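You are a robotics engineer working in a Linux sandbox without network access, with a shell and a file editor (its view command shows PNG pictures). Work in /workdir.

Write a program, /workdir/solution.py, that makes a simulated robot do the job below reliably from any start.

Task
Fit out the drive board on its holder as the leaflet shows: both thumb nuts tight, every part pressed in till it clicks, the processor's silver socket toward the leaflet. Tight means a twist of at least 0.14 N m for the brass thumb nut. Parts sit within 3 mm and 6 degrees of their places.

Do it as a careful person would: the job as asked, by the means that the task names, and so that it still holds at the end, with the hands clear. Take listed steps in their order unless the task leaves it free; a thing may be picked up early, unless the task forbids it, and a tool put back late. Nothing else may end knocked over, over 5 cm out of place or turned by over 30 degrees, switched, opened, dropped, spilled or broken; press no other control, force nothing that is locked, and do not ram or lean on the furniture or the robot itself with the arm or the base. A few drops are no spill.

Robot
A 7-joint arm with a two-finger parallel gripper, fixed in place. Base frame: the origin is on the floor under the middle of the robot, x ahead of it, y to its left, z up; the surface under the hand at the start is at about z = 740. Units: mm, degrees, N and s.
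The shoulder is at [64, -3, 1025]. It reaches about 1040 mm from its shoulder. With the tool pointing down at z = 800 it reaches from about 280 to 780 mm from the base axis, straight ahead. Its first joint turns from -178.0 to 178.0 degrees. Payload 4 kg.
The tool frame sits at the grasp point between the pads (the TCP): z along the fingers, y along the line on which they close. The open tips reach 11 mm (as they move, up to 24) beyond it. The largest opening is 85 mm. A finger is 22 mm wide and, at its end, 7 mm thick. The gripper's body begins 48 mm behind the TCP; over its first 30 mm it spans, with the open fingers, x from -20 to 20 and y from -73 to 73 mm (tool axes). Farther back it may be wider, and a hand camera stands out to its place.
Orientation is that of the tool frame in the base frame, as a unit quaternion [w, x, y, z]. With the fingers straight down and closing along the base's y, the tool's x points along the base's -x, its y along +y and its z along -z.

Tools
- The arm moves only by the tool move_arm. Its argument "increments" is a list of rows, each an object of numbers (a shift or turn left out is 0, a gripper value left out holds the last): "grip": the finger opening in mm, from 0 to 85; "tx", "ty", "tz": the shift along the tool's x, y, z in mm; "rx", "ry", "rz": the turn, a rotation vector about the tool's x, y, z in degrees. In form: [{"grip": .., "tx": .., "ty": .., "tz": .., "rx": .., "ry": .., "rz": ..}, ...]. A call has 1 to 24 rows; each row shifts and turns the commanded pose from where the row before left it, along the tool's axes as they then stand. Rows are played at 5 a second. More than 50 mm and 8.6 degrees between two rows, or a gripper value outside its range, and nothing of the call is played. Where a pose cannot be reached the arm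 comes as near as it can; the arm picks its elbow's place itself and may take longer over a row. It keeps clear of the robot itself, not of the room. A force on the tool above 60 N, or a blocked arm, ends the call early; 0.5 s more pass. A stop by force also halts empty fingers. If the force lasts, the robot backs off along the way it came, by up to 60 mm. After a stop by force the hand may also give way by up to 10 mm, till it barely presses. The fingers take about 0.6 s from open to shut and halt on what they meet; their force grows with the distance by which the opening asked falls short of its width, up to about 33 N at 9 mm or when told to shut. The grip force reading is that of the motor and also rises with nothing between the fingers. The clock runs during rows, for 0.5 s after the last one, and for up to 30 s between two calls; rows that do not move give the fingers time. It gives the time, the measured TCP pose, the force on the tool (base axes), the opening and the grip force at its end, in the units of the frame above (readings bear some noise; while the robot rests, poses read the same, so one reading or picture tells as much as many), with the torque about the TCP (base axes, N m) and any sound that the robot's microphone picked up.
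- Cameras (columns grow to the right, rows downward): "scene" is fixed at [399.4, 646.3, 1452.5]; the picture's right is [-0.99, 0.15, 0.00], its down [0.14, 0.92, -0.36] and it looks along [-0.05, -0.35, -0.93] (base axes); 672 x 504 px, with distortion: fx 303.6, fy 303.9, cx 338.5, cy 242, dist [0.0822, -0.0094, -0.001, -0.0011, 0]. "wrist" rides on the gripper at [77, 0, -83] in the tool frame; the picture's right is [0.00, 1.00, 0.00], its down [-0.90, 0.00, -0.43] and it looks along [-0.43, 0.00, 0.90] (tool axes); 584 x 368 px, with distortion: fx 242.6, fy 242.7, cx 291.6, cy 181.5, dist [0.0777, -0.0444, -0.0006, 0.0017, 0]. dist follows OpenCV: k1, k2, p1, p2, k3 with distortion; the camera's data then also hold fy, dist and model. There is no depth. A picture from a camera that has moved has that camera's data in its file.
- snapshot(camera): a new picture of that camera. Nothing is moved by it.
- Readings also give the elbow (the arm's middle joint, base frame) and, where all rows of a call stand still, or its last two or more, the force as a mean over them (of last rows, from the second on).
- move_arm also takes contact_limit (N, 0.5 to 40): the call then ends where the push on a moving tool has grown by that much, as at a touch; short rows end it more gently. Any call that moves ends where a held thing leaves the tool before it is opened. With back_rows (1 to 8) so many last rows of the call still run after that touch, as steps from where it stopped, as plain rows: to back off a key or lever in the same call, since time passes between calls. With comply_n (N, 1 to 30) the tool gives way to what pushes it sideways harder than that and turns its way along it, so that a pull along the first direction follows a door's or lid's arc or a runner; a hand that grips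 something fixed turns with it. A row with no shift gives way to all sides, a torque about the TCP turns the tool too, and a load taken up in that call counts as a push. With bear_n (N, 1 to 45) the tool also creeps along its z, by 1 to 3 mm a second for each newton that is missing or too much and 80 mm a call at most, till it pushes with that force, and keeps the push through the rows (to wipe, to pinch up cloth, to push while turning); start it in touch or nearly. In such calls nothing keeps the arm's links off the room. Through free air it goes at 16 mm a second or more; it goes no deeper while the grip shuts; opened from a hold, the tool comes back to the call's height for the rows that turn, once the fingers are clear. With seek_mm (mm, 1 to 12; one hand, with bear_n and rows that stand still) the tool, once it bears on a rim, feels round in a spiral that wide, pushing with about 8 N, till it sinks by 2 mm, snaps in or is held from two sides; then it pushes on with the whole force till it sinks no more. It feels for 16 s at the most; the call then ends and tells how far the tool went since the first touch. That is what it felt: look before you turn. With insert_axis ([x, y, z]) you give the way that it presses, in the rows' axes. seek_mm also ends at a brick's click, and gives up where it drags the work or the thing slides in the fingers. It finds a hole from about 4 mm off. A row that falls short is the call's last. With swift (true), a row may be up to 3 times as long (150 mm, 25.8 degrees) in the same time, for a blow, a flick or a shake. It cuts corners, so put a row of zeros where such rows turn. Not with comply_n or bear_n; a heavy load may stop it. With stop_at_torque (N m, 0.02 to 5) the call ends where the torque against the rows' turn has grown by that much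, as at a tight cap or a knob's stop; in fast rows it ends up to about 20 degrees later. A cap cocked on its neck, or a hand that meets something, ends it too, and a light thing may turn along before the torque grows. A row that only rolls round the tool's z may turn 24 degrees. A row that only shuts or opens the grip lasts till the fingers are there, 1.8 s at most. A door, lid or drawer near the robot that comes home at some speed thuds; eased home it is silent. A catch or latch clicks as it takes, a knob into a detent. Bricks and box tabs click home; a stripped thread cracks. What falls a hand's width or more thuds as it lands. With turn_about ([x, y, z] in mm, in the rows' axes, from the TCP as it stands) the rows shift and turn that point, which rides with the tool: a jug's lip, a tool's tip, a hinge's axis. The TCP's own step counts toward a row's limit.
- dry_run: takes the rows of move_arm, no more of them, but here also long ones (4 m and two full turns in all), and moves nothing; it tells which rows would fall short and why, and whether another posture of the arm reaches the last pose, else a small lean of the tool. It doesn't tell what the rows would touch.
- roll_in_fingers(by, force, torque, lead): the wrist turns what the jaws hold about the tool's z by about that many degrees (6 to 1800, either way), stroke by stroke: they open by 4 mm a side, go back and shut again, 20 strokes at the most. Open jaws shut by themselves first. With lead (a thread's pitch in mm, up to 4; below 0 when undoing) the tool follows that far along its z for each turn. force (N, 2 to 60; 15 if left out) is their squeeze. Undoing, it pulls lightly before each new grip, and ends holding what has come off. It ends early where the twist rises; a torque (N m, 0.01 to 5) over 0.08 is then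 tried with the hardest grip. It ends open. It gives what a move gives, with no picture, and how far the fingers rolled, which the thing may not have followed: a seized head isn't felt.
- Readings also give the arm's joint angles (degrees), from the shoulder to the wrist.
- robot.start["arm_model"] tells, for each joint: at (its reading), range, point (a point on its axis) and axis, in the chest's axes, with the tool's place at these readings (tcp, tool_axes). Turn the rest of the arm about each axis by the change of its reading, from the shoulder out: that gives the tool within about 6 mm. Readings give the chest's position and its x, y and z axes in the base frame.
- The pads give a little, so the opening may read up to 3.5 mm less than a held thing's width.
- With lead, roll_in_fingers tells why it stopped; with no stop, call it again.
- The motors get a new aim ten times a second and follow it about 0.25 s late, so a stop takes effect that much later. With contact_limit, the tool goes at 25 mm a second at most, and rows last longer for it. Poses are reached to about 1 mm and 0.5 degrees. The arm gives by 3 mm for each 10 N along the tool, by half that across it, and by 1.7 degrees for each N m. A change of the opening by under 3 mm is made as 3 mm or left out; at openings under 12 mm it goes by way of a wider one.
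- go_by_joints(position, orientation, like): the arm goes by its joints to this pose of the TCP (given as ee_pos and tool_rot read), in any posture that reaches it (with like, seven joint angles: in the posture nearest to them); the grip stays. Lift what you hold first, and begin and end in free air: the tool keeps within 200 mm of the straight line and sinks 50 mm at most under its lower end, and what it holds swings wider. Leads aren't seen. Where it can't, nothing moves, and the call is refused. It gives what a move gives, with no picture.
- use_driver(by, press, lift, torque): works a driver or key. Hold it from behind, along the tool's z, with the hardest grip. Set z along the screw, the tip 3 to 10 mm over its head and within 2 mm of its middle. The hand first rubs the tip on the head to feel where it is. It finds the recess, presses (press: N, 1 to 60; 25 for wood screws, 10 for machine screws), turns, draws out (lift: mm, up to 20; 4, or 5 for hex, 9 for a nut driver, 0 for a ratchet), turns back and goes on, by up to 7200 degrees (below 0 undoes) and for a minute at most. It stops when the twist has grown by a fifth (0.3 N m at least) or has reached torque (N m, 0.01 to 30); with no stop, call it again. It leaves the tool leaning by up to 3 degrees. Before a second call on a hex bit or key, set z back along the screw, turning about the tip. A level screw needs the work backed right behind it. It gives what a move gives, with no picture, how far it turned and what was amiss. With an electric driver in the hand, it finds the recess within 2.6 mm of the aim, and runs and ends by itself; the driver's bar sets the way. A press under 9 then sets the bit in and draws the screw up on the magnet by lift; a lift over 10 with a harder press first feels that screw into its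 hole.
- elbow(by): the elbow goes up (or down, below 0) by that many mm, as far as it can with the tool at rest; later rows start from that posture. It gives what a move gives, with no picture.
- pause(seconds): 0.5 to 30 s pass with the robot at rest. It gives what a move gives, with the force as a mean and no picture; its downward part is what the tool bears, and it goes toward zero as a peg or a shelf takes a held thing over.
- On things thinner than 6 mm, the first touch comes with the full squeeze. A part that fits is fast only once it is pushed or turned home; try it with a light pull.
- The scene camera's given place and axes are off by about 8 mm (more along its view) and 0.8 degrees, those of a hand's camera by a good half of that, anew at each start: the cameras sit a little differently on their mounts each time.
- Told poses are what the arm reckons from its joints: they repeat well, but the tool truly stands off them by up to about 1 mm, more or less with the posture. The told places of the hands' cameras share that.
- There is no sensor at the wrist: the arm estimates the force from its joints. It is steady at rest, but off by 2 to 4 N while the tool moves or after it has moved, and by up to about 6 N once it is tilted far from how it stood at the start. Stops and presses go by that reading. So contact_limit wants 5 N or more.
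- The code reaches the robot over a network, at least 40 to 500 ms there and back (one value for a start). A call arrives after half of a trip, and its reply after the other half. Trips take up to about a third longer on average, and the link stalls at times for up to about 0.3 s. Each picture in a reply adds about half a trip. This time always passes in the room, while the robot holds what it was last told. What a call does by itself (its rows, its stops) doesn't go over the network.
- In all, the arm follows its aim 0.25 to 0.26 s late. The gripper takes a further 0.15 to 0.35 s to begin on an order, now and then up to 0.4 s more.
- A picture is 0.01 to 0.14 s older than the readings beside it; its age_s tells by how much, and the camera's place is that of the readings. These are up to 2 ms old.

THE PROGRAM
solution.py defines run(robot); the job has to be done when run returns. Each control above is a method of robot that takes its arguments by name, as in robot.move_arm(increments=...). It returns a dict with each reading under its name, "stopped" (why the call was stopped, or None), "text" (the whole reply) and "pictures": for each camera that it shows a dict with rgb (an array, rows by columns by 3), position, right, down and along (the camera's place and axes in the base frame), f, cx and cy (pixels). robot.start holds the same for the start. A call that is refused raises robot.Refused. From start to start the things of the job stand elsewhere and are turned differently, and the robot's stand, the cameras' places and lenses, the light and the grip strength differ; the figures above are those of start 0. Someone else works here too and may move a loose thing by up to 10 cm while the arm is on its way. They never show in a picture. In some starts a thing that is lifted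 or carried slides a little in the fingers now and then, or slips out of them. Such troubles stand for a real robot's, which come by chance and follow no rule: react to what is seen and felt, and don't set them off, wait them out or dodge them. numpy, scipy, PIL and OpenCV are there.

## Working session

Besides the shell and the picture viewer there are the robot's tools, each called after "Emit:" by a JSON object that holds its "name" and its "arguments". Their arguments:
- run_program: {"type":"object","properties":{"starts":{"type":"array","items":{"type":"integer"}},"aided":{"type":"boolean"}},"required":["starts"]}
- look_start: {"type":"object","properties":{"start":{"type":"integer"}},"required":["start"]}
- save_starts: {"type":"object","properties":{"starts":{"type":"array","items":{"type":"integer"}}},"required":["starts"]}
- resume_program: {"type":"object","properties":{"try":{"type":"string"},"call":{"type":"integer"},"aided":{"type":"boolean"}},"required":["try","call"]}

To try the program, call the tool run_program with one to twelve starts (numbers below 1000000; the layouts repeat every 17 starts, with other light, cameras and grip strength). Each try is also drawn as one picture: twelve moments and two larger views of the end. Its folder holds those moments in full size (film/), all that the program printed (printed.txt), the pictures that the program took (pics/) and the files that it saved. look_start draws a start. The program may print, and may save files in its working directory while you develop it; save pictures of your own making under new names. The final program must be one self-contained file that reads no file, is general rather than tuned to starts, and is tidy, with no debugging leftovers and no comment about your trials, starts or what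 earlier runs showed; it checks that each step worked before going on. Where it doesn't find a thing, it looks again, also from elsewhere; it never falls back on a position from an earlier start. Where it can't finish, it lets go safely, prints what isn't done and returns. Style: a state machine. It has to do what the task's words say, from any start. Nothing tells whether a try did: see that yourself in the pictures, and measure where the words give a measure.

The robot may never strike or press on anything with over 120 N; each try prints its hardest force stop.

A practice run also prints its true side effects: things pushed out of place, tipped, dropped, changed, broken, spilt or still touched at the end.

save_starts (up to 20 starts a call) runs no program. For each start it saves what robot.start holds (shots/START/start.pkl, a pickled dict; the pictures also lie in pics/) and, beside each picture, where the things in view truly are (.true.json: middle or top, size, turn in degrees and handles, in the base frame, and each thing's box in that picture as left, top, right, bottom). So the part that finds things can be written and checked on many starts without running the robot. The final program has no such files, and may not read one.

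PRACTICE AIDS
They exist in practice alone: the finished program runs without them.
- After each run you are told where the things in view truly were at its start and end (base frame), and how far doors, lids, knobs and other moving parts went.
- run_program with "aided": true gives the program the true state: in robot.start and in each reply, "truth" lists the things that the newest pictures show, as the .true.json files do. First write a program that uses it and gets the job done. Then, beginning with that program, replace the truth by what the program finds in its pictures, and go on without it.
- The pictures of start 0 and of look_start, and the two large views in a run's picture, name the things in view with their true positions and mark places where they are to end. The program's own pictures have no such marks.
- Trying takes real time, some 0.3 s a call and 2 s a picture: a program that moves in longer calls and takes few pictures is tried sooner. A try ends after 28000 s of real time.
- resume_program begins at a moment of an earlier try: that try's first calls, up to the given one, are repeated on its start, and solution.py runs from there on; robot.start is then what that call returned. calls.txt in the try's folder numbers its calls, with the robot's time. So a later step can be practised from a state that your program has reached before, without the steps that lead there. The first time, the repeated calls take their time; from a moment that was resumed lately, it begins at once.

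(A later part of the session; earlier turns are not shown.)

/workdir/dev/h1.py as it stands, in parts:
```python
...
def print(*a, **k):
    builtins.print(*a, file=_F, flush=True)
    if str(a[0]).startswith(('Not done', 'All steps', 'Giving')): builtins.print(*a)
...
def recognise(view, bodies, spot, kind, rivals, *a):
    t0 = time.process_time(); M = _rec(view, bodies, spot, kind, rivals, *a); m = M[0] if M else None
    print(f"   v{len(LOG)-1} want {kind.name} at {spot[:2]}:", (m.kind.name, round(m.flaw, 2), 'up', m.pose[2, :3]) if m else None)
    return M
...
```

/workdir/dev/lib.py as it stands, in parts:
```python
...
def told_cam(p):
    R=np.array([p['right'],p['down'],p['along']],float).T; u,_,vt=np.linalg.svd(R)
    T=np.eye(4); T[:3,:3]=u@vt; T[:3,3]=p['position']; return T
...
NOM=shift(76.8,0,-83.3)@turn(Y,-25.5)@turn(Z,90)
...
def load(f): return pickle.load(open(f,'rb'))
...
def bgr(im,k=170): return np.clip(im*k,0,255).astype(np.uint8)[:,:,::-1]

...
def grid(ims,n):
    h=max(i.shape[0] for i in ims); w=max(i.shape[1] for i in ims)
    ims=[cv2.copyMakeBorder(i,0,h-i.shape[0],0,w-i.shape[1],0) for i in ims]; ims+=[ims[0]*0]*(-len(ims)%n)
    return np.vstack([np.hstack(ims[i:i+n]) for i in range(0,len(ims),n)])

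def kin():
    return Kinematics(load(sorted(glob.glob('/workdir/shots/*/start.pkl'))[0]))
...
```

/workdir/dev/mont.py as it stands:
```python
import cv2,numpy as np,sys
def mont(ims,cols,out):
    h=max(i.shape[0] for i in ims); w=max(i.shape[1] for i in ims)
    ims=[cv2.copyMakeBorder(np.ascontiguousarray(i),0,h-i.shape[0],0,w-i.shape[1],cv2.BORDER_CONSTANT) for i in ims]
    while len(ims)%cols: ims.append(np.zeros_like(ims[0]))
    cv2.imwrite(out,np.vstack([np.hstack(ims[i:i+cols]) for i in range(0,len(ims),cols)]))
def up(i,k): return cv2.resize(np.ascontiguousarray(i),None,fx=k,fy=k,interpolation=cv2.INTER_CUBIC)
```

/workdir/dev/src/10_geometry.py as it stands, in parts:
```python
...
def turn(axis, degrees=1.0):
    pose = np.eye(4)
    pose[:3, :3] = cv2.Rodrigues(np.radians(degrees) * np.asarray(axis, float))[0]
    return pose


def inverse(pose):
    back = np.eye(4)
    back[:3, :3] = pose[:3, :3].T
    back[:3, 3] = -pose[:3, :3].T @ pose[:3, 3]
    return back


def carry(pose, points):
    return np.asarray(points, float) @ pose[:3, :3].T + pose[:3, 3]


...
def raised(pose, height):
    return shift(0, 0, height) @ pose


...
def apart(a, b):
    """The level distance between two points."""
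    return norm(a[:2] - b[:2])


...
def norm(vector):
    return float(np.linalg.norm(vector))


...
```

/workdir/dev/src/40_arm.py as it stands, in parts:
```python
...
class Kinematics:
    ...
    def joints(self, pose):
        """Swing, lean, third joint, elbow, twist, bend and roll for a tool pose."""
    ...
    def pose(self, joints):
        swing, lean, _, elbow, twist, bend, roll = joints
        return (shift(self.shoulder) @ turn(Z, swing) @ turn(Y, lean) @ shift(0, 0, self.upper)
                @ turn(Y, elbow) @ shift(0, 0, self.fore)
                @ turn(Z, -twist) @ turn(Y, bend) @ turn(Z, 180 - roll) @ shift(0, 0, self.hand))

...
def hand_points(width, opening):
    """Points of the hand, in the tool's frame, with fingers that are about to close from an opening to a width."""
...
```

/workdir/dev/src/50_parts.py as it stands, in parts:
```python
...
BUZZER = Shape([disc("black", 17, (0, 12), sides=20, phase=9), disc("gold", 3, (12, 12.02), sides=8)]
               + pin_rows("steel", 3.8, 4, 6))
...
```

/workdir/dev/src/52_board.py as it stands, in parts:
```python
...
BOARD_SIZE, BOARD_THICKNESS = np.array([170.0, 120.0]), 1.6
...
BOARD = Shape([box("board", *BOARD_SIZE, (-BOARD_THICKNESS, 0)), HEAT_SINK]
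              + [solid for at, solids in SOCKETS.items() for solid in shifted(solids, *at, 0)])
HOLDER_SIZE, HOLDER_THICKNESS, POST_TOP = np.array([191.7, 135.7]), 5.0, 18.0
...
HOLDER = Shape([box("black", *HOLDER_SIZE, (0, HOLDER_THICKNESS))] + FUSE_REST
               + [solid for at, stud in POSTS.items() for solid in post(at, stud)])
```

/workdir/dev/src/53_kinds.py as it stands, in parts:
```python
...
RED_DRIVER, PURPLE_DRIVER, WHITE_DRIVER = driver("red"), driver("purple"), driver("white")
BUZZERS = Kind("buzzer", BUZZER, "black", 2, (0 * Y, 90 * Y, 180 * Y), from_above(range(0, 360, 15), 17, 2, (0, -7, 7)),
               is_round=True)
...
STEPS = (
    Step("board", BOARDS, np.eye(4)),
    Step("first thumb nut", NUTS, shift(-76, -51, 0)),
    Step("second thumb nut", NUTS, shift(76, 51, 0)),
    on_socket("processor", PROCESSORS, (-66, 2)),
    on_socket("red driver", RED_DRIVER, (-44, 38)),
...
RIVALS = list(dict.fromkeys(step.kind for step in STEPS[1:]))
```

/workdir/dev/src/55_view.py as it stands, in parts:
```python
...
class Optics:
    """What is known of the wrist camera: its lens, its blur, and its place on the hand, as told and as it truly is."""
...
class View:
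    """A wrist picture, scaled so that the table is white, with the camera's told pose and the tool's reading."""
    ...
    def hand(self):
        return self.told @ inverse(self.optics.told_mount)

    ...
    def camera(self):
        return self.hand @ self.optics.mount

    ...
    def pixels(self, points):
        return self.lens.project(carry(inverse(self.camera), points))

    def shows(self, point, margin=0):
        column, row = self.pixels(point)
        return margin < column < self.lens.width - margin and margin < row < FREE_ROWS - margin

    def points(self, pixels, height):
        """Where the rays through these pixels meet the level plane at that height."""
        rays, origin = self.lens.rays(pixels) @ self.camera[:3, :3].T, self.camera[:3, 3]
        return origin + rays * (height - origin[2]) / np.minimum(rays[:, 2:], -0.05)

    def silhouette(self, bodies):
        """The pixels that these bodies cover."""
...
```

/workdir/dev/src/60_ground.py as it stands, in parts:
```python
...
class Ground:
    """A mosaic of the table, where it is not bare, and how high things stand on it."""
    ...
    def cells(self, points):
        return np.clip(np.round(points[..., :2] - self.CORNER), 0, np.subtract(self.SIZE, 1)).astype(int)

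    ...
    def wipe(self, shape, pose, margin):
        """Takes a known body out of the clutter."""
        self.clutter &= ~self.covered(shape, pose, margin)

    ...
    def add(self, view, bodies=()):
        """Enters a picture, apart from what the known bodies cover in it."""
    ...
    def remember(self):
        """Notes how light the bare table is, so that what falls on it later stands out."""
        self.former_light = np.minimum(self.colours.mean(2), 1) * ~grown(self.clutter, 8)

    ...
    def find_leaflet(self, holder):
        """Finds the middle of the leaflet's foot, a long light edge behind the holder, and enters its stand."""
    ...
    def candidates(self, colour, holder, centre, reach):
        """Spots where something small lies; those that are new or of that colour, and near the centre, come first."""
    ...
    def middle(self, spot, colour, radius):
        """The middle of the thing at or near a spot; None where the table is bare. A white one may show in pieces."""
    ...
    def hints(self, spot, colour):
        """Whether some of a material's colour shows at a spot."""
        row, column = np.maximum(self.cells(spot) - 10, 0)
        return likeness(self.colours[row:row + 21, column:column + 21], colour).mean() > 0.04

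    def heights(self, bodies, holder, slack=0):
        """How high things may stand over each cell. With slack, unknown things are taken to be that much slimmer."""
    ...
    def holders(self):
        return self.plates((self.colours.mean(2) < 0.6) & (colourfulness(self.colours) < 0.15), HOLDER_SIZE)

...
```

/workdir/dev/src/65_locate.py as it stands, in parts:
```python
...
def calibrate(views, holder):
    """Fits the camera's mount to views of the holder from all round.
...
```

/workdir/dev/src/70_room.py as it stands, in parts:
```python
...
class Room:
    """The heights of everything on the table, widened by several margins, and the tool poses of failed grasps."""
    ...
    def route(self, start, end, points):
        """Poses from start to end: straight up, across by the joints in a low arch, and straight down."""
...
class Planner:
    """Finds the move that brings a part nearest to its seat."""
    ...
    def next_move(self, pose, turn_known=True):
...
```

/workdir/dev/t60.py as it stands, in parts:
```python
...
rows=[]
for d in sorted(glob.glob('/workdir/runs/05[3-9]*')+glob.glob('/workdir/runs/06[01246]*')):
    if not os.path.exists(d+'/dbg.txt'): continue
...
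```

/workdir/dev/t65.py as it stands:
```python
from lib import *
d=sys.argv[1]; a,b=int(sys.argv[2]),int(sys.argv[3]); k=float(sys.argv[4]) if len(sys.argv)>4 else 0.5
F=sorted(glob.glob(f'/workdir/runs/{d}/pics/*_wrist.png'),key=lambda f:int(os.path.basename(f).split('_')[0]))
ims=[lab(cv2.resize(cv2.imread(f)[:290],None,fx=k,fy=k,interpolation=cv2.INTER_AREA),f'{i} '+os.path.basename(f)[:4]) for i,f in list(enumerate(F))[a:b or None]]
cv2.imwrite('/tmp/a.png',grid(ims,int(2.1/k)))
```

View /tmp/a.png

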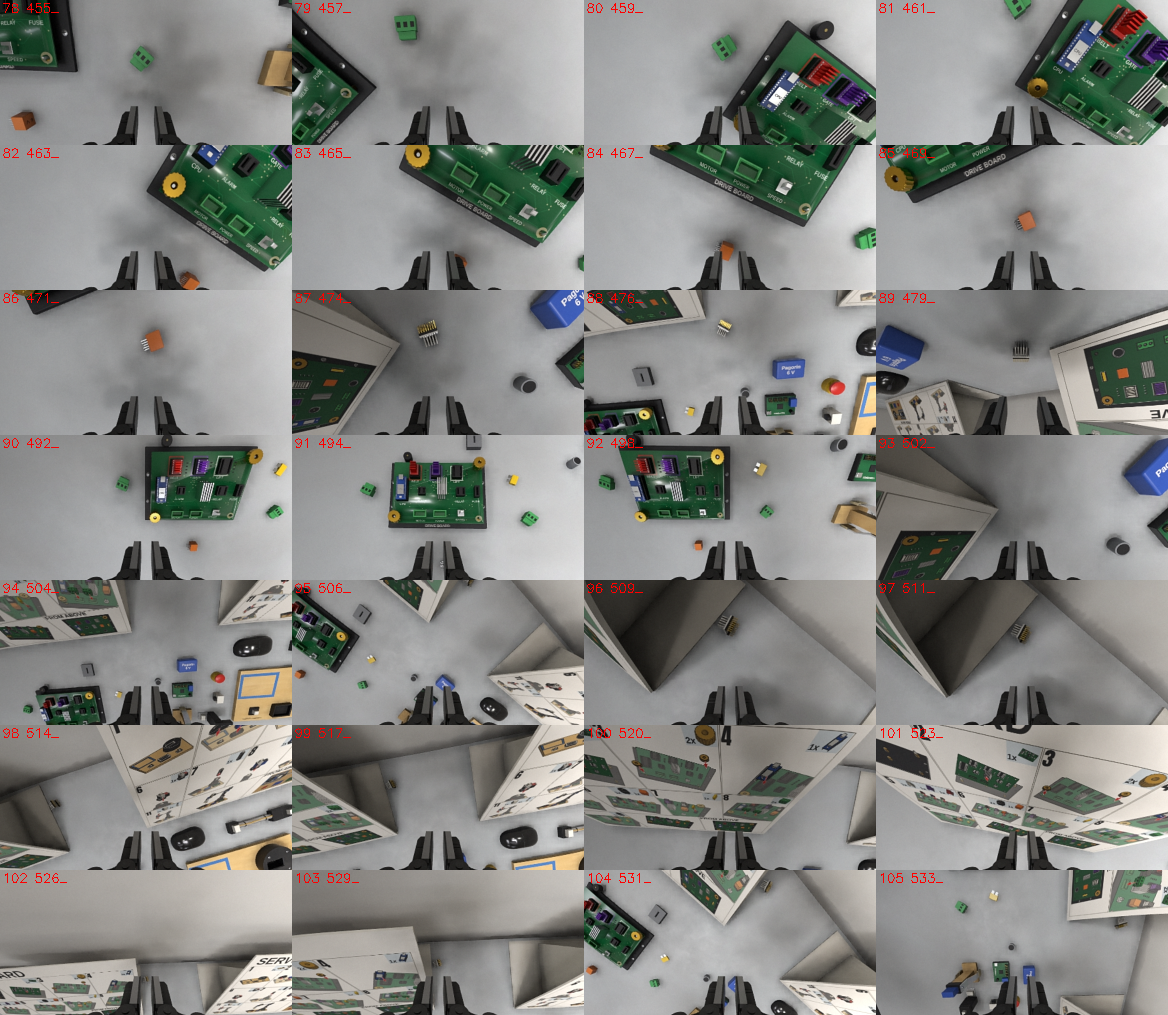

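```bash
cd /workdir/dev; python3 - <<'EOF'
import glob,os,json,numpy as np
F=sorted(glob.glob('/workdir/runs/070_start3008/pics/*_wrist.json'),key=lambda f:int(os.path.basename(f).split('_')[0]))
out=[]
for i,f in enumerate(F):
    p=json.load(open(f)); a=np.array(p['along'])-0.3*np.array(p['down']); c=np.array(p['position']); s=c+a*(740-c[2])/a[2]
    if i>=84: out.append(f"{i}:{s[0]:.0f},{s[1]:.0f},h{c[2]-740:.0f}")
print(' '.join(out))
EOF
python3 t65.py 070_start3008 88 112
```

```text
84:676,339,h149 85:636,299,h240 86:681,343,h94 87:636,301,h149 88:640,302,h157 89:682,339,h119 90:656,107,h174 91:613,240,h250 92:634,145,h234 93:613,50,h250 94:739,-123,h149 95:737,-119,h239 96:740,-129,h122 97:848,-138,h207 98:613,240,h250 99:634,145,h234 100:614,49,h250 101:757,-119,h149 102:755,-120,h382 103:755,-123,h381 104:673,-92,h149 105:676,-160,h171 106:808,-57,h148 107:763,-28,h149 108:717,2,h148 109:742,-24,h149 110:698,-110,h149 111:709,-44,h149 112:731,-70,h148 113:761,-97,h149 114:713,-77,h149 115:802,-96,h149 116:811,-41,h149 117:764,-10,h149 118:715,-25,h149 119:740,-49,h149 120:466,-186,h334 121:504,40,h334 122:424,258,h334 123:211,422,h335 124:264,634,h333 125:505,496,h335 126:658,293,h335 127:726,38,h335 128:679,-247,h335 129:913,-74,h328 130:874,266,h327 131:715,551,h327 132:590,-25,h148 133:814,94,h148 134:815,72,h149 135:769,73,h149 136:712,70,h148 137:813,15,h148 138:767,-2,h149 139:817,208,h148 140:767,206,h149 141:730,183,h149 142:673,-97,h147 143:579,-94,h147 144:746,145,h148 145:761,91,h149 146:689,72,h148 147:824,139,h148 148:781,117,h149 149:744,97,h149 150:801,109,h149 151:539,147,h148 152:699,19,h149 153:650,43,h149 154:370,462,h333 155:574,211,h333 156:604,-113,h333 157:825,-132,h333 158:809,203,h334 159:655,500,h333 160:423,687,h333 161:276,259,h333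 162:394,-27,h332 163:590,-24,h149 164:814,82,h150 165:814,64,h148 166:765,77,h149 167:814,42,h148 168:813,23,h149 169:811,3,h148 170:764,-13,h149 171:713,73,h148 172:539,148,h149 173:652,40,h149 174:577,-93,h148 175:750,137,h149 176:703,139,h148 177:602,41,h149 178:754,207,h148 179:717,188,h149 180:718,17,h149 181:671,42,h149 182:622,42,h148 183:763,111,h148 184:747,85,h149 185:823,124,h148 186:779,103,h148 187:678,-163,h171 188:743,-3,h148 189:691,22,h149 190:738,104,h149
```

View /tmp/a.png

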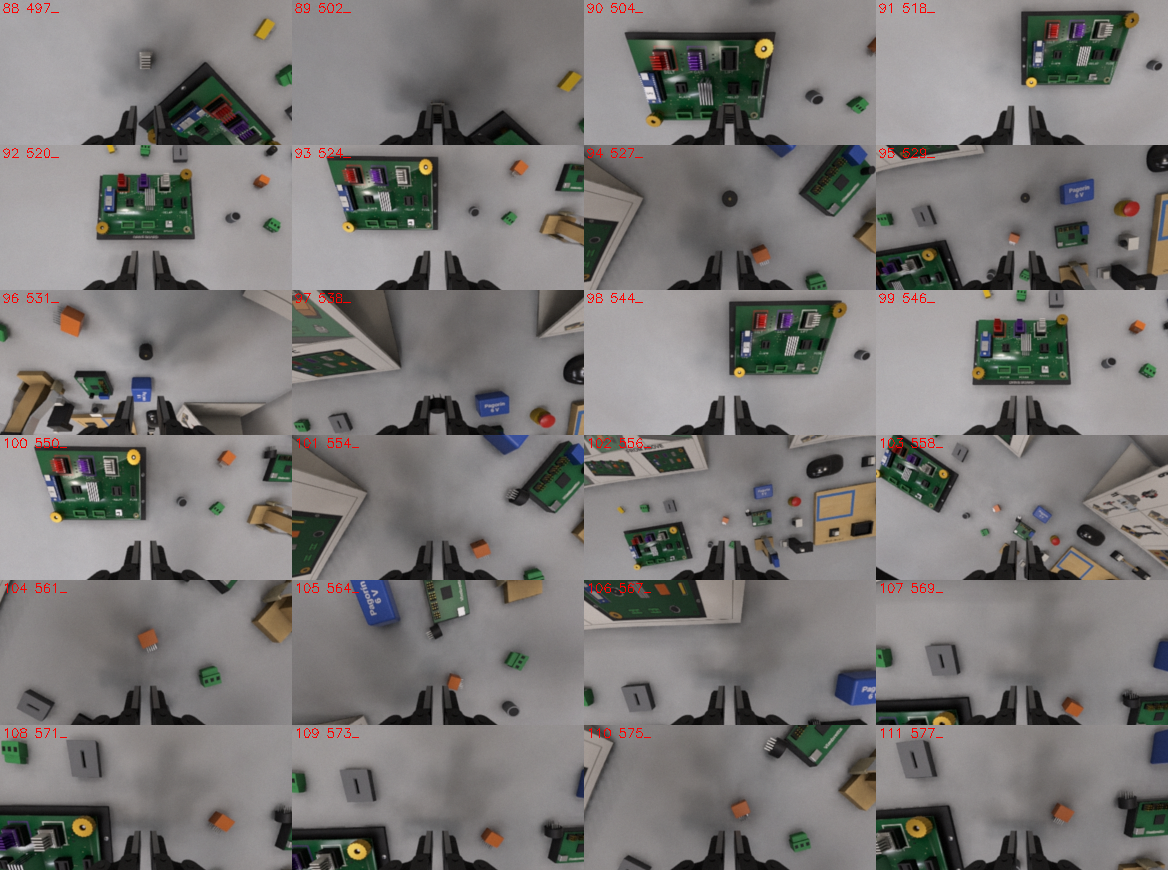

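```bash
cd /workdir/dev; cat src/66_recognise.py; sed -n 1,110p src/30_fit.py
```

```text
# ---------------------------------------------------------------------------
# Recognising a part on the table
# ---------------------------------------------------------------------------

FLAT = np.eye(6)[[0, 1, 5]]
Match = namedtuple("Match", "flaw kind pose")


def on_end(pose):
    return abs(pose[2, 2]) > 0.99


def freedom_on_table(kind, pose):
    return FLAT[:2] if kind.is_round and on_end(pose) else FLAT


def surroundings(sight, shape, spot, radius, fine):
    cube = np.array(list(itertools.product((-radius, radius), (-radius, radius), (0, 20))))
    return Patch(sight, shape, shift(spot), 3, fine, cube)


def polish(views, bodies, kind, pose):
    """Fits a part that rests on the table to the views."""
    patches = [Patch(view.sight(bodies), kind.shape, pose, 11) for view in views]
    patches = [patch for patch in patches if patch.usable]
    return refine(patches, pose, freedom_on_table(kind, pose), (4, 3, 2.5, 2, 1.5, 1.5))[0] if patches else pose


def judge(views, bodies, spot, entries):
    """Matches for (kind, pose) entries, the best first.

    The flaw is the share of the thing's colours left unexplained, plus the share of its detail outside the outline."""
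    flaws, away = np.zeros(len(entries)), shift(spot + 2000 * X)
    for view in views:
        patches = [surroundings(view.sight(bodies), kind.shape, spot, 27, 3) for kind, _ in entries]
        first = patches[0]
        if not first.usable:
            return []
        first.compare(away, 0)
        covered = first.window.cut(view.silhouette([(kind.shape, pose) for kind, pose in entries]))
        busy = first.window.cut(view.busy) & first.open
        background = fill_in(first.image, first.open & ~grown(busy, 1.5), 2.5)
        _, labels = cv2.connectedComponents((covered | busy).astype(np.uint8))
        region = grown(np.isin(labels, labels[covered]), 2.5) & grown(covered, 10)
        grey = first.image.mean(2)
        detail = abs(cv2.GaussianBlur(grey, (0, 0), 0.7) - cv2.GaussianBlur(grey, (0, 0), 1.8))
        detail = np.clip(detail - 0.012, 0, 0.03) * (region & ~grown(~first.open, 2))

        def misfit(patch, pose):
            patch.background = background
            patch.compare(pose)
            return np.log1p(patch.errors[region.ravel()]).sum()

        bare = misfit(first, away) + 1
        for index, (patch, (_, pose)) in enumerate(zip(patches, entries)):
            flaws[index] += misfit(patch, pose) / bare
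            flaws[index] += detail[~grown(patch.cover > 0.3, 3)].sum() / (detail.sum() + 0.1)
    return [Match(flaws[index] / len(views), *entries[index]) for index in np.argsort(flaws, kind="stable")]


def likely_poses(view, bodies, kind, spot, rests, count):
    """The poses of a part of that kind, lying near the spot on one of these sides, that suit the picture best."""
    sight = view.sight(bodies)
    soft = sight._replace(image=cv2.GaussianBlur(sight.image, (0, 0), 1.4), blur=np.hypot(sight.blur, 1.4))
    patch = surroundings(soft, kind.shape, spot, norm(kind.shape.high - kind.shape.low) / 2 + 3, 2)
    if not patch.usable:
        return []
    patch.background = fill_in(patch.window.cut(sight.image), ~grown(patch.window.cut(view.busy), 2), 4)
    found = []
    for rest in rests:
        span = 360 if not on_end(rest) else 1 if kind.is_round else 360 // kind.turns
        trials = []
        for yaw in range(0, span, 30):
            pose = shift(spot) @ turn(Z, yaw) @ rest
            pose, _ = refine([patch], pose, freedom_on_table(kind, pose), (None,) * 4)
            trials.append((patch.compare(pose), pose))
        distinct = []
        for _, pose in sorted(trials, key=lambda trial: trial[0]):
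            if len(distinct) < count and all(norm(difference(pose, other)[3:]) > 25 for other in distinct):
                distinct.append(pose)
        found += [(kind, polish([view], bodies, kind, pose)) for pose in distinct]
    return found


def recognise(view, bodies, spot, kind, rivals, expected=None, handled=False):
    """Matches for what lies at a spot, the best first: a part of that kind on any side, or a rival on its usual side.

    A part that has not been handled yet is unlikely to lie on another side."""
    entries = (likely_poses(view, bodies, kind, spot, kind.rests[:2], 3)
               + likely_poses(view, bodies, kind, spot, kind.rests[2:], 1)
               + [entry for rival in rivals for entry in likely_poses(view, bodies, rival, spot, rival.rests[:1], 1)])
    if expected is not None:
        entries.append((kind, polish([view], bodies, kind, expected)))
    matches = judge([view], bodies, spot, entries) if entries else []
    return sorted(matches, key=lambda match: match.flaw * (1 if lies_as_usual(match) else 1.15 if handled else 1.6))


def lies_as_usual(match):
    return match.kind.slant(match.pose) < 5 or match.kind.same_side(match.pose, match.kind.rests[0])


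def fingers_at(opening):
    tip = tip_reach(opening)
    return Shape([box("finger", 2 * PAD, (side * opening / 2, side * (opening / 2 + 6.5)), (tip - 37.5, tip))
                  for side in (-1, 1)])


def held_pose(view, shape, hold, opening):
    """Fits a held part's pose in the tool's frame, for a slide and a tilt between the pads."""
    fingers = [(fingers_at(opening), np.eye(4))]
    sight = Sight(1.7 * view.image, view.lens, inverse(view.optics.mount), view.optics.blur, fingers)
    patch = Patch(sight, shape, hold, 16)
    return refine([patch], hold, np.eye(6)[[0, 1, 4]], (8, 6, 5, 4, 3, 2, 1.5, 1.5), (2, 30, 0.5))[0]


def turn_of_pins(view, hold, opening):
    """The turn of a held buzzer about its axis, from the dark lines of its pins, and how well these match (up to 1)."""
    optics, yaws = view.optics, np.arange(0, 180, 2)
    eye = inverse(optics.mount)
    pose = eye @ held_pose(view, BUZZER, hold, opening)
    window = Window(optics.lens, optics.lens.project(carry(pose, BUZZER.corners)), 6, optics.blur)

    def cover(bodies, materials):
        names = [name for shape, _ in bodies for name in shape.materials]
        return window.coverage(bodies, *drawing_order(bodies))[..., 1:] @ np.isin(names, materials).astype(np.float32)

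    pins = [cover([(THIN_PINNED_BUZZER, pose @ turn(Z, yaw))], ["steel"]) for yaw in yaws]
    solid = cover([(BUZZER, pose), (fingers_at(opening), eye)], ["black", "gold", "finger"])
    free = (~grown(solid > 0.5, 1.5)).astype(np.float32)
    zone = grown(np.max(pins, axis=0) > 0.05, 1) & (free > 0)

    def lines(image):
        level = cv2.GaussianBlur(image * free, (0, 1), 2.5) / (cv2.GaussianBlur(free, (0, 1), 2.5) + 1e-6)
        return unit((image - level)[zone])

    def slid(image, across, along):
        return cv2.warpAffine(image, np.float32([[1, 0, across], [0, 1, along]]), image.shape[::-1],
                              flags=cv2.INTER_CUBIC, borderMode=cv2.BORDER_REPLICATE)

    dark = -window.cut(view.image).mean(2)
    templates = np.array([lines(drawn) for drawn in pins])
    matches = np.max([templates @ lines(slid(dark, across, along)) - 0.05 * across ** 2
                      for across in np.linspace(-1, 1, 9) for along in np.linspace(-1, 1, 5)], axis=0)
    return yaws[matches.argmax()], matches.max()


# ---------------------------------------------------------------------------
# Fitting a shape's pose to pictures
# ---------------------------------------------------------------------------

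# For each material: its colour against the table's, the least shade of a flank and of a face that looks up,
# the greatest shade, and how far the hue may stray.
MATERIALS = {
    "brass": ((0.80, 0.56, 0.14), 0.1, 0.5, 2.2, 0.15),
    "gleam": ((0.95, 0.73, 0.27), 0.2, 0.55, 1.9, 0.4),
    "gold": ((0.80, 0.72, 0.52), 0.4, 0.7, 1.7, 0.15),
    "pin": ((0.90, 0.76, 0.43), 0.2, 0.55, 1.8, 0.15),
    "solder": ((1.2, 1.1, 1.15), 0.2, 0.6, 1.7, 0.25),
    "steel": ((1.0, 1.0, 1.0), 0.15, 0.4, 1.9, 0.06),
    "black": ((0.25, 0.25, 0.24), 0.1, 0.1, 1.7, 0.04),
    "rubber": ((0.25, 0.25, 0.25), 0.1, 0.1, 3.5, 0.05),
    "grey": ((0.74, 0.74, 0.75), 0.25, 0.75, 1.4, 0.04),
    "stone": ((0.7, 0.7, 0.71), 0.25, 0.7, 1.3, 0.04),
    "white": ((1.0, 1.0, 0.97), 0.25, 0.65, 1.7, 0.05),
    "red": ((0.88, 0.25, 0.23), 0.2, 0.6, 1.4, 0.14),
    "purple": ((0.54, 0.30, 0.78), 0.2, 0.6, 1.4, 0.12),
    "blue": ((0.42, 0.50, 0.75), 0.3, 0.6, 1.4, 0.14),
    "orange": ((1.14, 0.63, 0.36), 0.3, 0.7, 1.4, 0.15),
    "yellow": ((1.2, 1.0, 0.38), 0.3, 0.7, 1.3, 0.17),
    "green": ((0.42, 0.80, 0.49), 0.25, 0.7, 1.4, 0.1),
    "board": ((0.12, 0.42, 0.2), 0.3, 0.3, 2.0, 0.2),
    "finger": ((0.3, 0.3, 0.31), 0.2, 0.2, 4.0, 0.05),
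}
MATERIALS.update({colour + " groove": (MATERIALS[colour][0], 0.1, 0.15, 1.0, 0.1)
                  for colour in ("red", "purple", "white")})
MISFIT = 0.2
FREE_ROWS = 192

# A picture with the pose of some frame in the camera's frame, and the known bodies (in that frame) that it shows.
Sight = namedtuple("Sight", "image lens eye blur bodies")


class Patch:
    """The part of a sight round a shape, to be compared with drawings of that shape."""

    def __init__(self, sight, shape, pose, margin, fine=4, focus=None):
        self.sight, self.shape = sight, shape
        points = shape.corners if focus is None else focus
        self.window = Window(sight.lens, sight.lens.project(carry(sight.eye @ pose, points)), margin, sight.blur, fine)
        self.usable = min(self.window.width, self.window.height) > margin + 3
        self.image = self.window.cut(sight.image)
        self.others = [(other, sight.eye @ where) for other, where in sight.bodies]
        names = shape.materials + [name for other, _ in sight.bodies for name in other.materials]
        self.hue = np.array([MATERIALS[name][0] for name in names])
        self.dimmest, self.dimmest_up, self.brightest, self.stray = np.array([MATERIALS[name][1:] for name in names]).T
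        self.upness = np.hstack([np.zeros(len(shape.materials))]
                                + [other.normals @ where[2, :3] for other, where in sight.bodies])
        self.background = None

    def bodies(self, pose):
        return [(self.shape, self.sight.eye @ pose)] + self.others

    def ordered(self, pose):
        return drawing_order(self.bodies(pose))

    def compare(self, pose, gap=None):
        """Draws the shape in the colours that suit the picture best and returns the misfit.

        With gap, the background is taken anew from the pixels that far from the shape."""
        self.order, n_paints = self.ordered(pose)
        shares = self.window.coverage(self.bodies(pose), self.order, n_paints)
        self.cover = shares[..., 1:1 + len(self.shape.materials)].sum(2)
        self.open = shares[..., 0] > 0.97
        if gap is not None:
            clear = ~grown(self.cover > 0.5, gap + self.sight.blur) & self.open
            self.background = fill_in(self.image, clear, 1.0 + 0.4 * gap)
        wanted = (self.image - shares[..., :1] * self.background).reshape(-1, 3)
        mix = shares[..., 1:].reshape(len(wanted), -1)
        colours = np.linalg.solve(mix.T @ mix + 0.5 * np.eye(n_paints - 1), mix.T @ wanted + 0.4 * self.hue)
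        self.upness[:len(self.shape.materials)] = self.shape.normals @ pose[2, :3]
        dimmest = self.dimmest + np.interp(self.upness, (0.2, 1), (0, 1)) * (self.dimmest_up - self.dimmest)
        shade = np.clip((colours * self.hue).sum(1) / (self.hue ** 2).sum(1), dimmest, self.brightest)
        stray = colours - shade[:, None] * self.hue
        allowed = np.minimum(1, self.stray / (np.linalg.norm(stray, axis=1) + 1e-6))
        self.colours = shade[:, None] * self.hue + allowed[:, None] * stray
        self.residual = wanted - mix @ self.colours
        self.errors = (self.residual ** 2).sum(1) / MISFIT ** 2
        return float(np.log1p(self.errors).sum())

    def equations(self, neighbours):
        """Normal equations for a step from the last compared pose toward pairs of neighbouring poses."""
        def drawn(where):
            return self.window.painted(self.bodies(where), self.order, self.colours, self.background)
        slopes = np.stack([(drawn(ahead) - drawn(behind)).reshape(-1, 3) / 2 for ahead, behind in neighbours], -1)
        weighted = (slopes / (1 + self.errors[:, None, None])).reshape(-1, len(neighbours)) / MISFIT ** 2
        return weighted.T @ slopes.reshape(-1, len(neighbours)), weighted.T @ self.residual.ravel()


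def moved_about(pose, centre, six):
    return shift(centre) @ nudge(six) @ shift(-centre) @ pose


def refine(patches, pose, freedom, gaps, stiffness=0.0):
    """Gauss-Newton steps along the rows of freedom (shift and turn), one for each background gap.

    Returns the pose and how firmly the pictures hold it along those rows."""
    shape = patches[0].shape
    distance = np.mean([norm(carry(patch.sight.eye @ pose, shape.middle)) for patch in patches])
    pixel = distance / patches[0].sight.lens.focal[0]
    arm = np.radians(norm(shape.high - shape.low) / 3)
    freedom = np.asarray(freedom, float)
    probes = 0.4 * pixel / np.linalg.norm(freedom * (1, 1, 1, arm, arm, arm), axis=1)
    springs = np.broadcast_to(stiffness, len(freedom)) * probes ** 2
    gone = np.zeros(len(freedom))
    for index, gap in enumerate(gaps):
        centre = carry(pose, shape.middle)
```

```bash
cd /workdir/dev; cat >> lib.py <<'EOF'

def plain(run):
    """views of an unhooked run, calibrated; holder and board"""
    F=sorted(glob.glob(f'/workdir/runs/{run}/pics/*_wrist.png'),key=lambda f:int(os.path.basename(f).split('_')[0]))
    def pic(i):
        p=json.load(open(F[i][:-3]+'json')); p['rgb']=cv2.imread(F[i])[:,:,::-1].copy(); return p
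    p=pic(1); o=Optics(p,told_cam(p)@inverse(NOM))
    class LV:
        n=len(F)
        def __getitem__(s,i):
            p=pic(i); v=View(p,None,o); v.p=p; return v
    V=LV(); c=f'/tmp/cal_{run}.pkl'
    if not os.path.exists(c):
        g=Ground(); first=0 if abs(V[0].camera[2,3]-1080)<15 else 1; S=[V[i] for i in range(first,first+9)]
        for v in S: g.add(v)
        H=g.holders()[0]
        if H[0,1]<0: H=H@turn(Z,180)
        R=[v for v in (V[i] for i in range(first+9,first+21)) if apart(v.hand[:3,3],H[:3,3])<12]
        H,err=calibrate(R+[v for v in S if v.shows(H[:3,3],-20)],H); print('cal',len(R),err,H[:3,3])
        pickle.dump((o.mount,o.blur,o.lens,H),open(c,'wb'))
    o.mount,o.blur,o.lens,H=load(c)
    return V,H,raised(H,POST_TOP+BOARD_THICKNESS)
def aimed(v):
    return v.points(np.array([[291.6,110.]]),740)[0]
def plain_ground(V,H,B,idx):
    g=Ground()
    for i in idx: g.add(V[i],[(HOLDER,H)]+([(BOARD,B)] if i>30 else []))
    g.wipe(HOLDER,H,4); g.wipe(BOARD,B,6); g.find_leaflet(H); return g
EOF
cat > t66.py <<'EOF'
from lib import *
V,H,B=plain('070_start3008')
g=plain_ground(V,H,B,list(range(1,10))+[94,95]); g.remember()
for i in (101,102,103,104): g.add(V[i],[(HOLDER,H),(BOARD,B)])
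print([s[:2] for s in g.candidates('black',H,np.array([760,-120,800.]),130)[:4]])
ims=[]
for i in (105,187):
    v=V[i]; g.add(v,[(HOLDER,H),(BOARD,B)]); s0=aimed(v); s=g.middle(s0,'black',norm(BUZZER.high-BUZZER.low)/2); print(i,s0,s)
    for sp in (s,np.array([680.,-165,740])):
        M=recognise(v,[],sp,BUZZERS,[k for k in RIVALS if k is not BUZZERS and g.hints(sp,k.colour)],None,True)
        print('  ',[(m.kind.name,round(float(m.flaw),2),carry(m.pose,m.kind.shape.middle).round(),m.pose[:3,2].round(1)) for m in M[:4]])
        im=bgr(v.image).copy(); cs,_=cv2.findContours(v.silhouette([(M[0].kind.shape,M[0].pose)]).astype(np.uint8),0,1); im0=im.copy(); cv2.drawContours(im,cs,-1,(0,0,255),1)
        c,r=v.pixels(sp).astype(int); ims.append(up(im[r-50:r+50,c-50:c+50],3))
    ims.append(up(im0[r-50:r+50,c-50:c+50],3))
cv2.imwrite('/tmp/a.png',grid(ims,3))
EOF
OMP_NUM_THREADS=1 python3 t66.py
```

```text
cal 12 0.18972501422429738 [619.04 143.87 740.43]
[array([668., -92.]), array([ 674., -164.]), array([811., -58.]), array([593., -26.])]
105 [ 674.69 -161.9   740.  ] [ 675.28 -170.8   740.  ]
   [('white driver', 0.95, array([ 673., -170.,  747.]), array([-0.8, -0.5, -0.2])), ('knob', 0.98, array([ 676., -167.,  748.]), array([0., 0., 1.])), ('terminal block', 1.05, array([ 675., -171.,  746.]), array([0.5, 0.9, 0. ])), ('buzzer', 1.06, array([ 676., -167.,  749.]), array([0., 0., 1.]))]
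   [('buzzer', 0.54, array([ 679., -166.,  748.]), array([-1. , -0.2,  0. ])), ('white driver', 0.73, array([ 682., -167.,  747.]), array([ 1. ,  0.1, -0.2])), ('knob', 0.75, array([ 677., -167.,  748.]), array([0., 0., 1.])), ('buzzer', 0.83, array([ 677., -167.,  749.]), array([0., 0., 1.]))]
187 [ 676.61 -164.08  740.  ] [ 675.24 -170.66  740.  ]
   [('white driver', 0.94, array([ 673., -170.,  747.]), array([-0.8, -0.5, -0.2])), ('knob', 0.98, array([ 676., -168.,  748.]), array([0., 0., 1.])), ('terminal block', 1.02, array([ 675., -171.,  746.]), array([0.5, 0.8, 0. ])), ('buzzer', 1.05, array([ 676., -167.,  749.]), array([0., 0., 1.]))]
   [('buzzer', 0.53, array([ 679., -167.,  748.]), array([-1. , -0.2,  0. ])), ('white driver', 0.74, array([ 681., -168.,  747.]), array([ 1. ,  0.1, -0.2])), ('knob', 0.76, array([ 676., -168.,  748.]), array([0., 0., 1.])), ('buzzer', 0.84, array([ 677., -167.,  749.]), array([0., 0., 1.]))]
```

View /tmp/a.png

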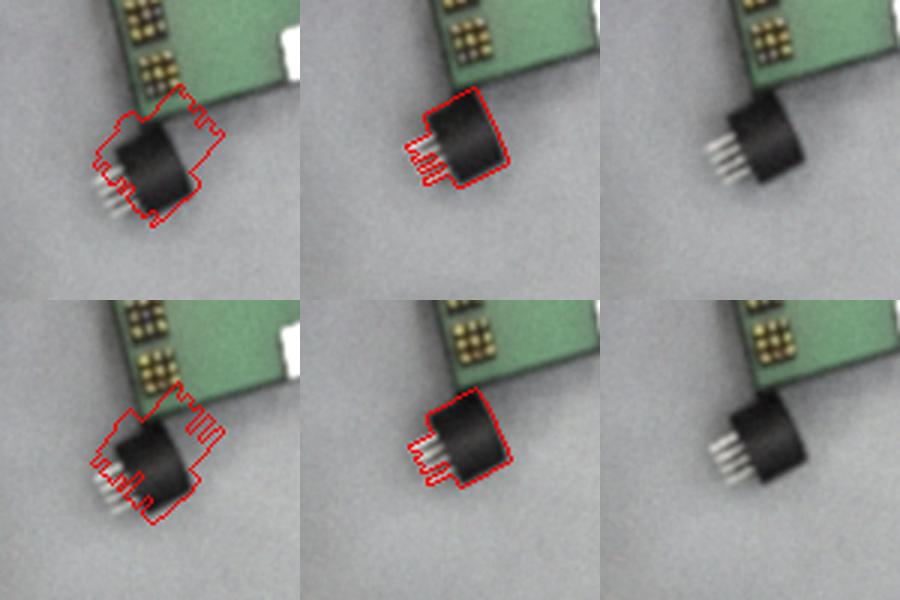

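```bash
cd /workdir/dev; cat > t67.py <<'EOF'
from lib import *
K=kin(); V,H,B=plain('070_start3009'); print(K.reach,K.hand)
g=plain_ground(V,H,B,list(range(1,10))+[87,88]); print('leaflet',g.leaflet[:3,3])
s=g.middle(np.array([767.,-50,740]),'white',16); M=recognise(V[87],[],s,WHITE_DRIVER,[]); part=M[0].pose; g.wipe(WHITE_DRIVER.shape,part,5)
bodies=[(HOLDER,H),(BOARD,B)]
room=Room(K,g,g.heights(bodies,H),[]); m=Planner(room,WHITE_DRIVER,B@STEPS[6].seat,H).next_move(part)
a,b=m.part@m.grasp.tool,raised(m.goal@m.grasp.tool,24); print(m.goal[:3,3],K.joints(a).round(),K.joints(b).round())
hold=inverse(m.grasp.tool); pts=np.vstack([hand_points(20,20),carry(hold,WHITE_DRIVER.shape.corners)])
print([(tuple((p@hold)[:3,3].round().astype(int).tolist())) for p in room.route(a,b,pts)])
g.remember()
for i in (93,94,95,96): g.add(V[i],bodies)
s=aimed(V[96]); s=g.middle(s,'white',16) if g.middle(s,'white',16) is not None else s; print(s)
M=recognise(V[96],[],s,WHITE_DRIVER,[],None,True); print([(round(float(m.flaw),2),carry(m.pose,m.kind.shape.middle).round(),m.pose[:3,2].round(1)) for m in M[:3]])
part=M[0].pose; pickle.dump((g,part,H,B),open('/tmp/g9.pkl','wb'))
a,b=g.cells(np.array([700,-250.,0])),g.cells(np.array([1000,50.,0])); s=np.s_[a[0]:b[0],a[1]:b[1]]
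g.wipe(WHITE_DRIVER.shape,part,5); h=g.heights(bodies,H,2)
cv2.imwrite('/tmp/a.png',grid([bgr(g.colours[s],200)[::-1,::-1],np.dstack([np.clip((h[s]-740)*1.2,0,255)]*3).astype(np.uint8)[::-1,::-1],V[96].p['rgb'][:300,:,::-1]],3))
EOF
OMP_NUM_THREADS=1 python3 t67.py
```

```text
cal 12 0.14102371856877682 [570.64 193.82 740.57]
729.2663381466754 309.5000161550884
leaflet [775.1  187.79 740.57]
[740.  -60.  746.4] [  8.  57.   0.  92. 100.  27.  48.] [  20.   71.    0.   62.   65.   71. -129.]
[(771, -54, 789), (771, -54, 789), (775, -56, 796), (779, -59, 799), (782, -62, 799), (785, -64, 801), (788, -67, 801), (790, -69, 801), (791, -71, 801), (792, -73, 802), (793, -74, 802), (793, -76, 794), (794, -77, 794), (793, -78, 794), (793, -79, 794), (792, -80, 794), (790, -80, 794), (789, -80, 794), (787, -80, 794), (785, -80, 793), (782, -79, 793), (780, -79, 793), (777, -78, 793), (774, -77, 793), (770, -75, 792), (766, -74, 792), (763, -72, 792), (758, -70, 792), (754, -68, 791), (750, -65, 788), (745, -63, 783), (740, -60, 782), (740, -60, 782), (740, -60, 770)]
[918.67 -36.11 740.  ]
[(0.56, array([919., -34., 747.]), array([-0.2,  0.9, -0.2])), (0.96, array([918., -35., 747.]), array([-0.7,  0.7, -0.2])), (0.96, array([920., -37., 747.]), array([ 1. ,  0.1, -0.2]))]
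```

View /tmp/a.png

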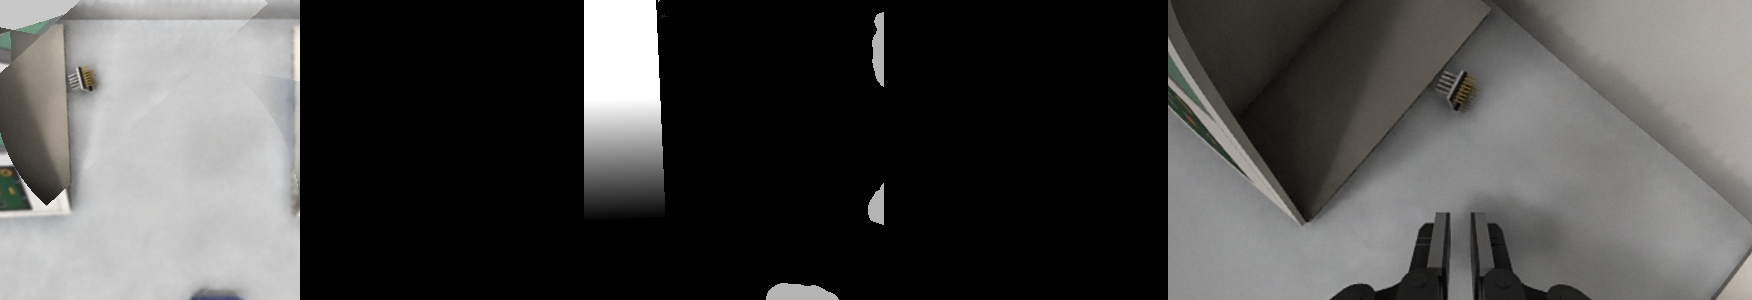

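```bash
cd /workdir/dev; sed -i "s/06\[01246\]/06[012467]/" t60.py; OMP_NUM_THREADS=1 python3 t60.py | sed "s/['\[,]//g; s/\]//" | column -c 200
```

```text
bash: column: command not found
```

```bash
cd /workdir/dev; OMP_NUM_THREADS=1 python3 t60.py | sed "s/[][',]//g" | paste - - | cut -c1-170
```

```text
28 9 fuse put -0>-0 742 t180	29 9 fuse put -0>-0 742 t213
48 55 fuse put -0>-0 742 2015	49 1 purple driver put 0>0 751 t169
50 7 relay put 44>-46 748 t209	58 6 terminal block put -0>-0 746 t180
58 11 fuse put -0>-0 742 t213	58 26 terminal block put -0>-0 746 2030
60 7 white driver put -0>-0 747 2050	61 124 purple driver put 44>-59 747 2050
62 13 knob put -50>-50 750 rt57	64 28 processor FIT -0>0 747 rt57
64 71 purple driver put 10>10 750 2049	67 18 terminal block FIT -0>0 751 2034
69 33 thumb nut FIT -0>-0 748 t180	70 179 purple driver FIT -0>0 747 2050
73 97 red driver put 44>-59 747 rt57	73 129 buzzer put 30>30 749 t180
73 133 terminal block put -46>44 746 t206	75 35 terminal block put -46>44 746 t206
76 80 terminal block put -50>-50 746 rt54	77 25 terminal block put -46>44 746 2016
77 30 red driver put 37>-38 750 t212	77 56 board FIT -1>-0 754 2041
78 71 buzzer put 30>30 749 2018	80 104 red driver put 44>-59 750 t211
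81 15 thumb nut FIT -0>-0 747 2048	82 75 terminal block put -0>-0 746 t169
83 10 thumb nut FIT -0>-0 770 t206	86 40 processor FIT -0>0 768 t180
88 31 board FIT 20>20 757 rt79	91 21 red driver FIT -0>0 751 t211
91 31 board FIT 20>20 765 2017	92 138 red driver FIT -0>0 747 t211
92 142 white driver FIT -0>0 751 2018	93 21 white driver FIT -0>0 751 t206
95 3 thumb nut FIT -0>-0 747 t206	95 16 white driver FIT -0>0 769 t180
112 33 terminal block FIT -0>-0 751 t169	112 62 fuse put -0>-0 742 2016
125 405 red driver put 44>-59 48 2014	185 215 red driver put 10>10 751 t212
192 40 fuse FIT 42>-48 742 2015	
```

```bash
cd /workdir/dev; cat o_drop.py; echo ------; cat o_drop2.py; echo -----; cat o_goon.py; cat o_short.py
```

```text
_align = Job.align
def _dropping(job):
    n = len(job.done); rng = DEV.setdefault('rng', np.random.default_rng(int(abs(job.holder[0, 3] * 1000))))
    if DEV.setdefault('dropped', {}).get(n, 0) >= DEV.get('drops', 1): return _align(job)
    DEV['dropped'][n] = DEV['dropped'].get(n, 0) + 1
    tool = job.move.goal @ inverse(job.hold)
    if job.step.kind is BOARDS:
        pose = shift(rng.uniform(-60, 30), rng.uniform(-30, 90), 36) @ moved_about(tool, tool[:3, 3], np.r_[0, 0, 0, 0, 0, rng.uniform(-30, 30)])
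    else:
        at = carry(job.board, (rng.uniform(-75, 75), rng.uniform(-52, 52), rng.uniform(42, 62)))
        pose = moved_about(shift(at - job.seat[:3, 3]) @ tool, at, np.r_[0, 0, 0, 0, 0, rng.uniform(-30, 30)])
    if job.arm.kinematics.leeway(pose) < 0: pose = raised(tool, 45)
    job.travel(pose)
    job.arm.grip(job.arm.opening + 12)
    print('DROP', job.step.name)
    job.arm.rise(15)
    raise Interrupted('dropped on purpose')
Job.align = _dropping
------

_travel = Job.travel
def _dropping(job, pose, opening=None):
    n = len(job.done)
    if job.hold is None or job.step.kind is BOARDS or DEV.setdefault('dropped', {}).get(n, 0) >= DEV.get('drops', 1): return _travel(job, pose, opening)
    rng = DEV.setdefault('rng', np.random.default_rng(int(abs(job.holder[0, 3] * 1000))))
    if not job.move.to_seat and rng.uniform() < 0.5: return _travel(job, pose, opening)
    DEV['dropped'][n] = DEV['dropped'].get(n, 0) + 1
    points = np.vstack([hand_points(round(job.arm.opening), round(job.arm.opening)), carry(job.hold, job.step.kind.shape.corners), job.held_bulk()])
    path = job.room.route(job.arm.aim, pose, points)[:-1]
    job.arm.follow(path[:max(1, int(rng.uniform(0, 0.8) * len(path)))])
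    print('DROP', job.step.name, job.arm.pose[:3, 3])
    job.arm.grip(job.arm.opening + 12)
    job.arm.rise(15)
    raise Interrupted('dropped on purpose')
Job.travel = _dropping
-----

def _run_on(self):
    DEV['job'] = self
    state = self.begin
    while state:
        try:
            state = state()
        except (Interrupted, self.robot.Refused) as trouble:
            print(f"Interrupted: {trouble}")
            self.mishaps += 1
            state = self.recover if self.mishaps < 6 else self.next_step
            if state == self.next_step and self.hold is not None: self.let_go()
        except GiveUp as reason:
            print(f"Giving up: {reason}")
            state = self.next_step if self.holder is not None else self.finish
    print('end t', DEV['t'], 'cpu', round(time.process_time()))
Job.run = _run_on

STEPS = tuple(STEPS[i] for i in (0, 1, 7, 10, 12))
DEV['side'] = True
```

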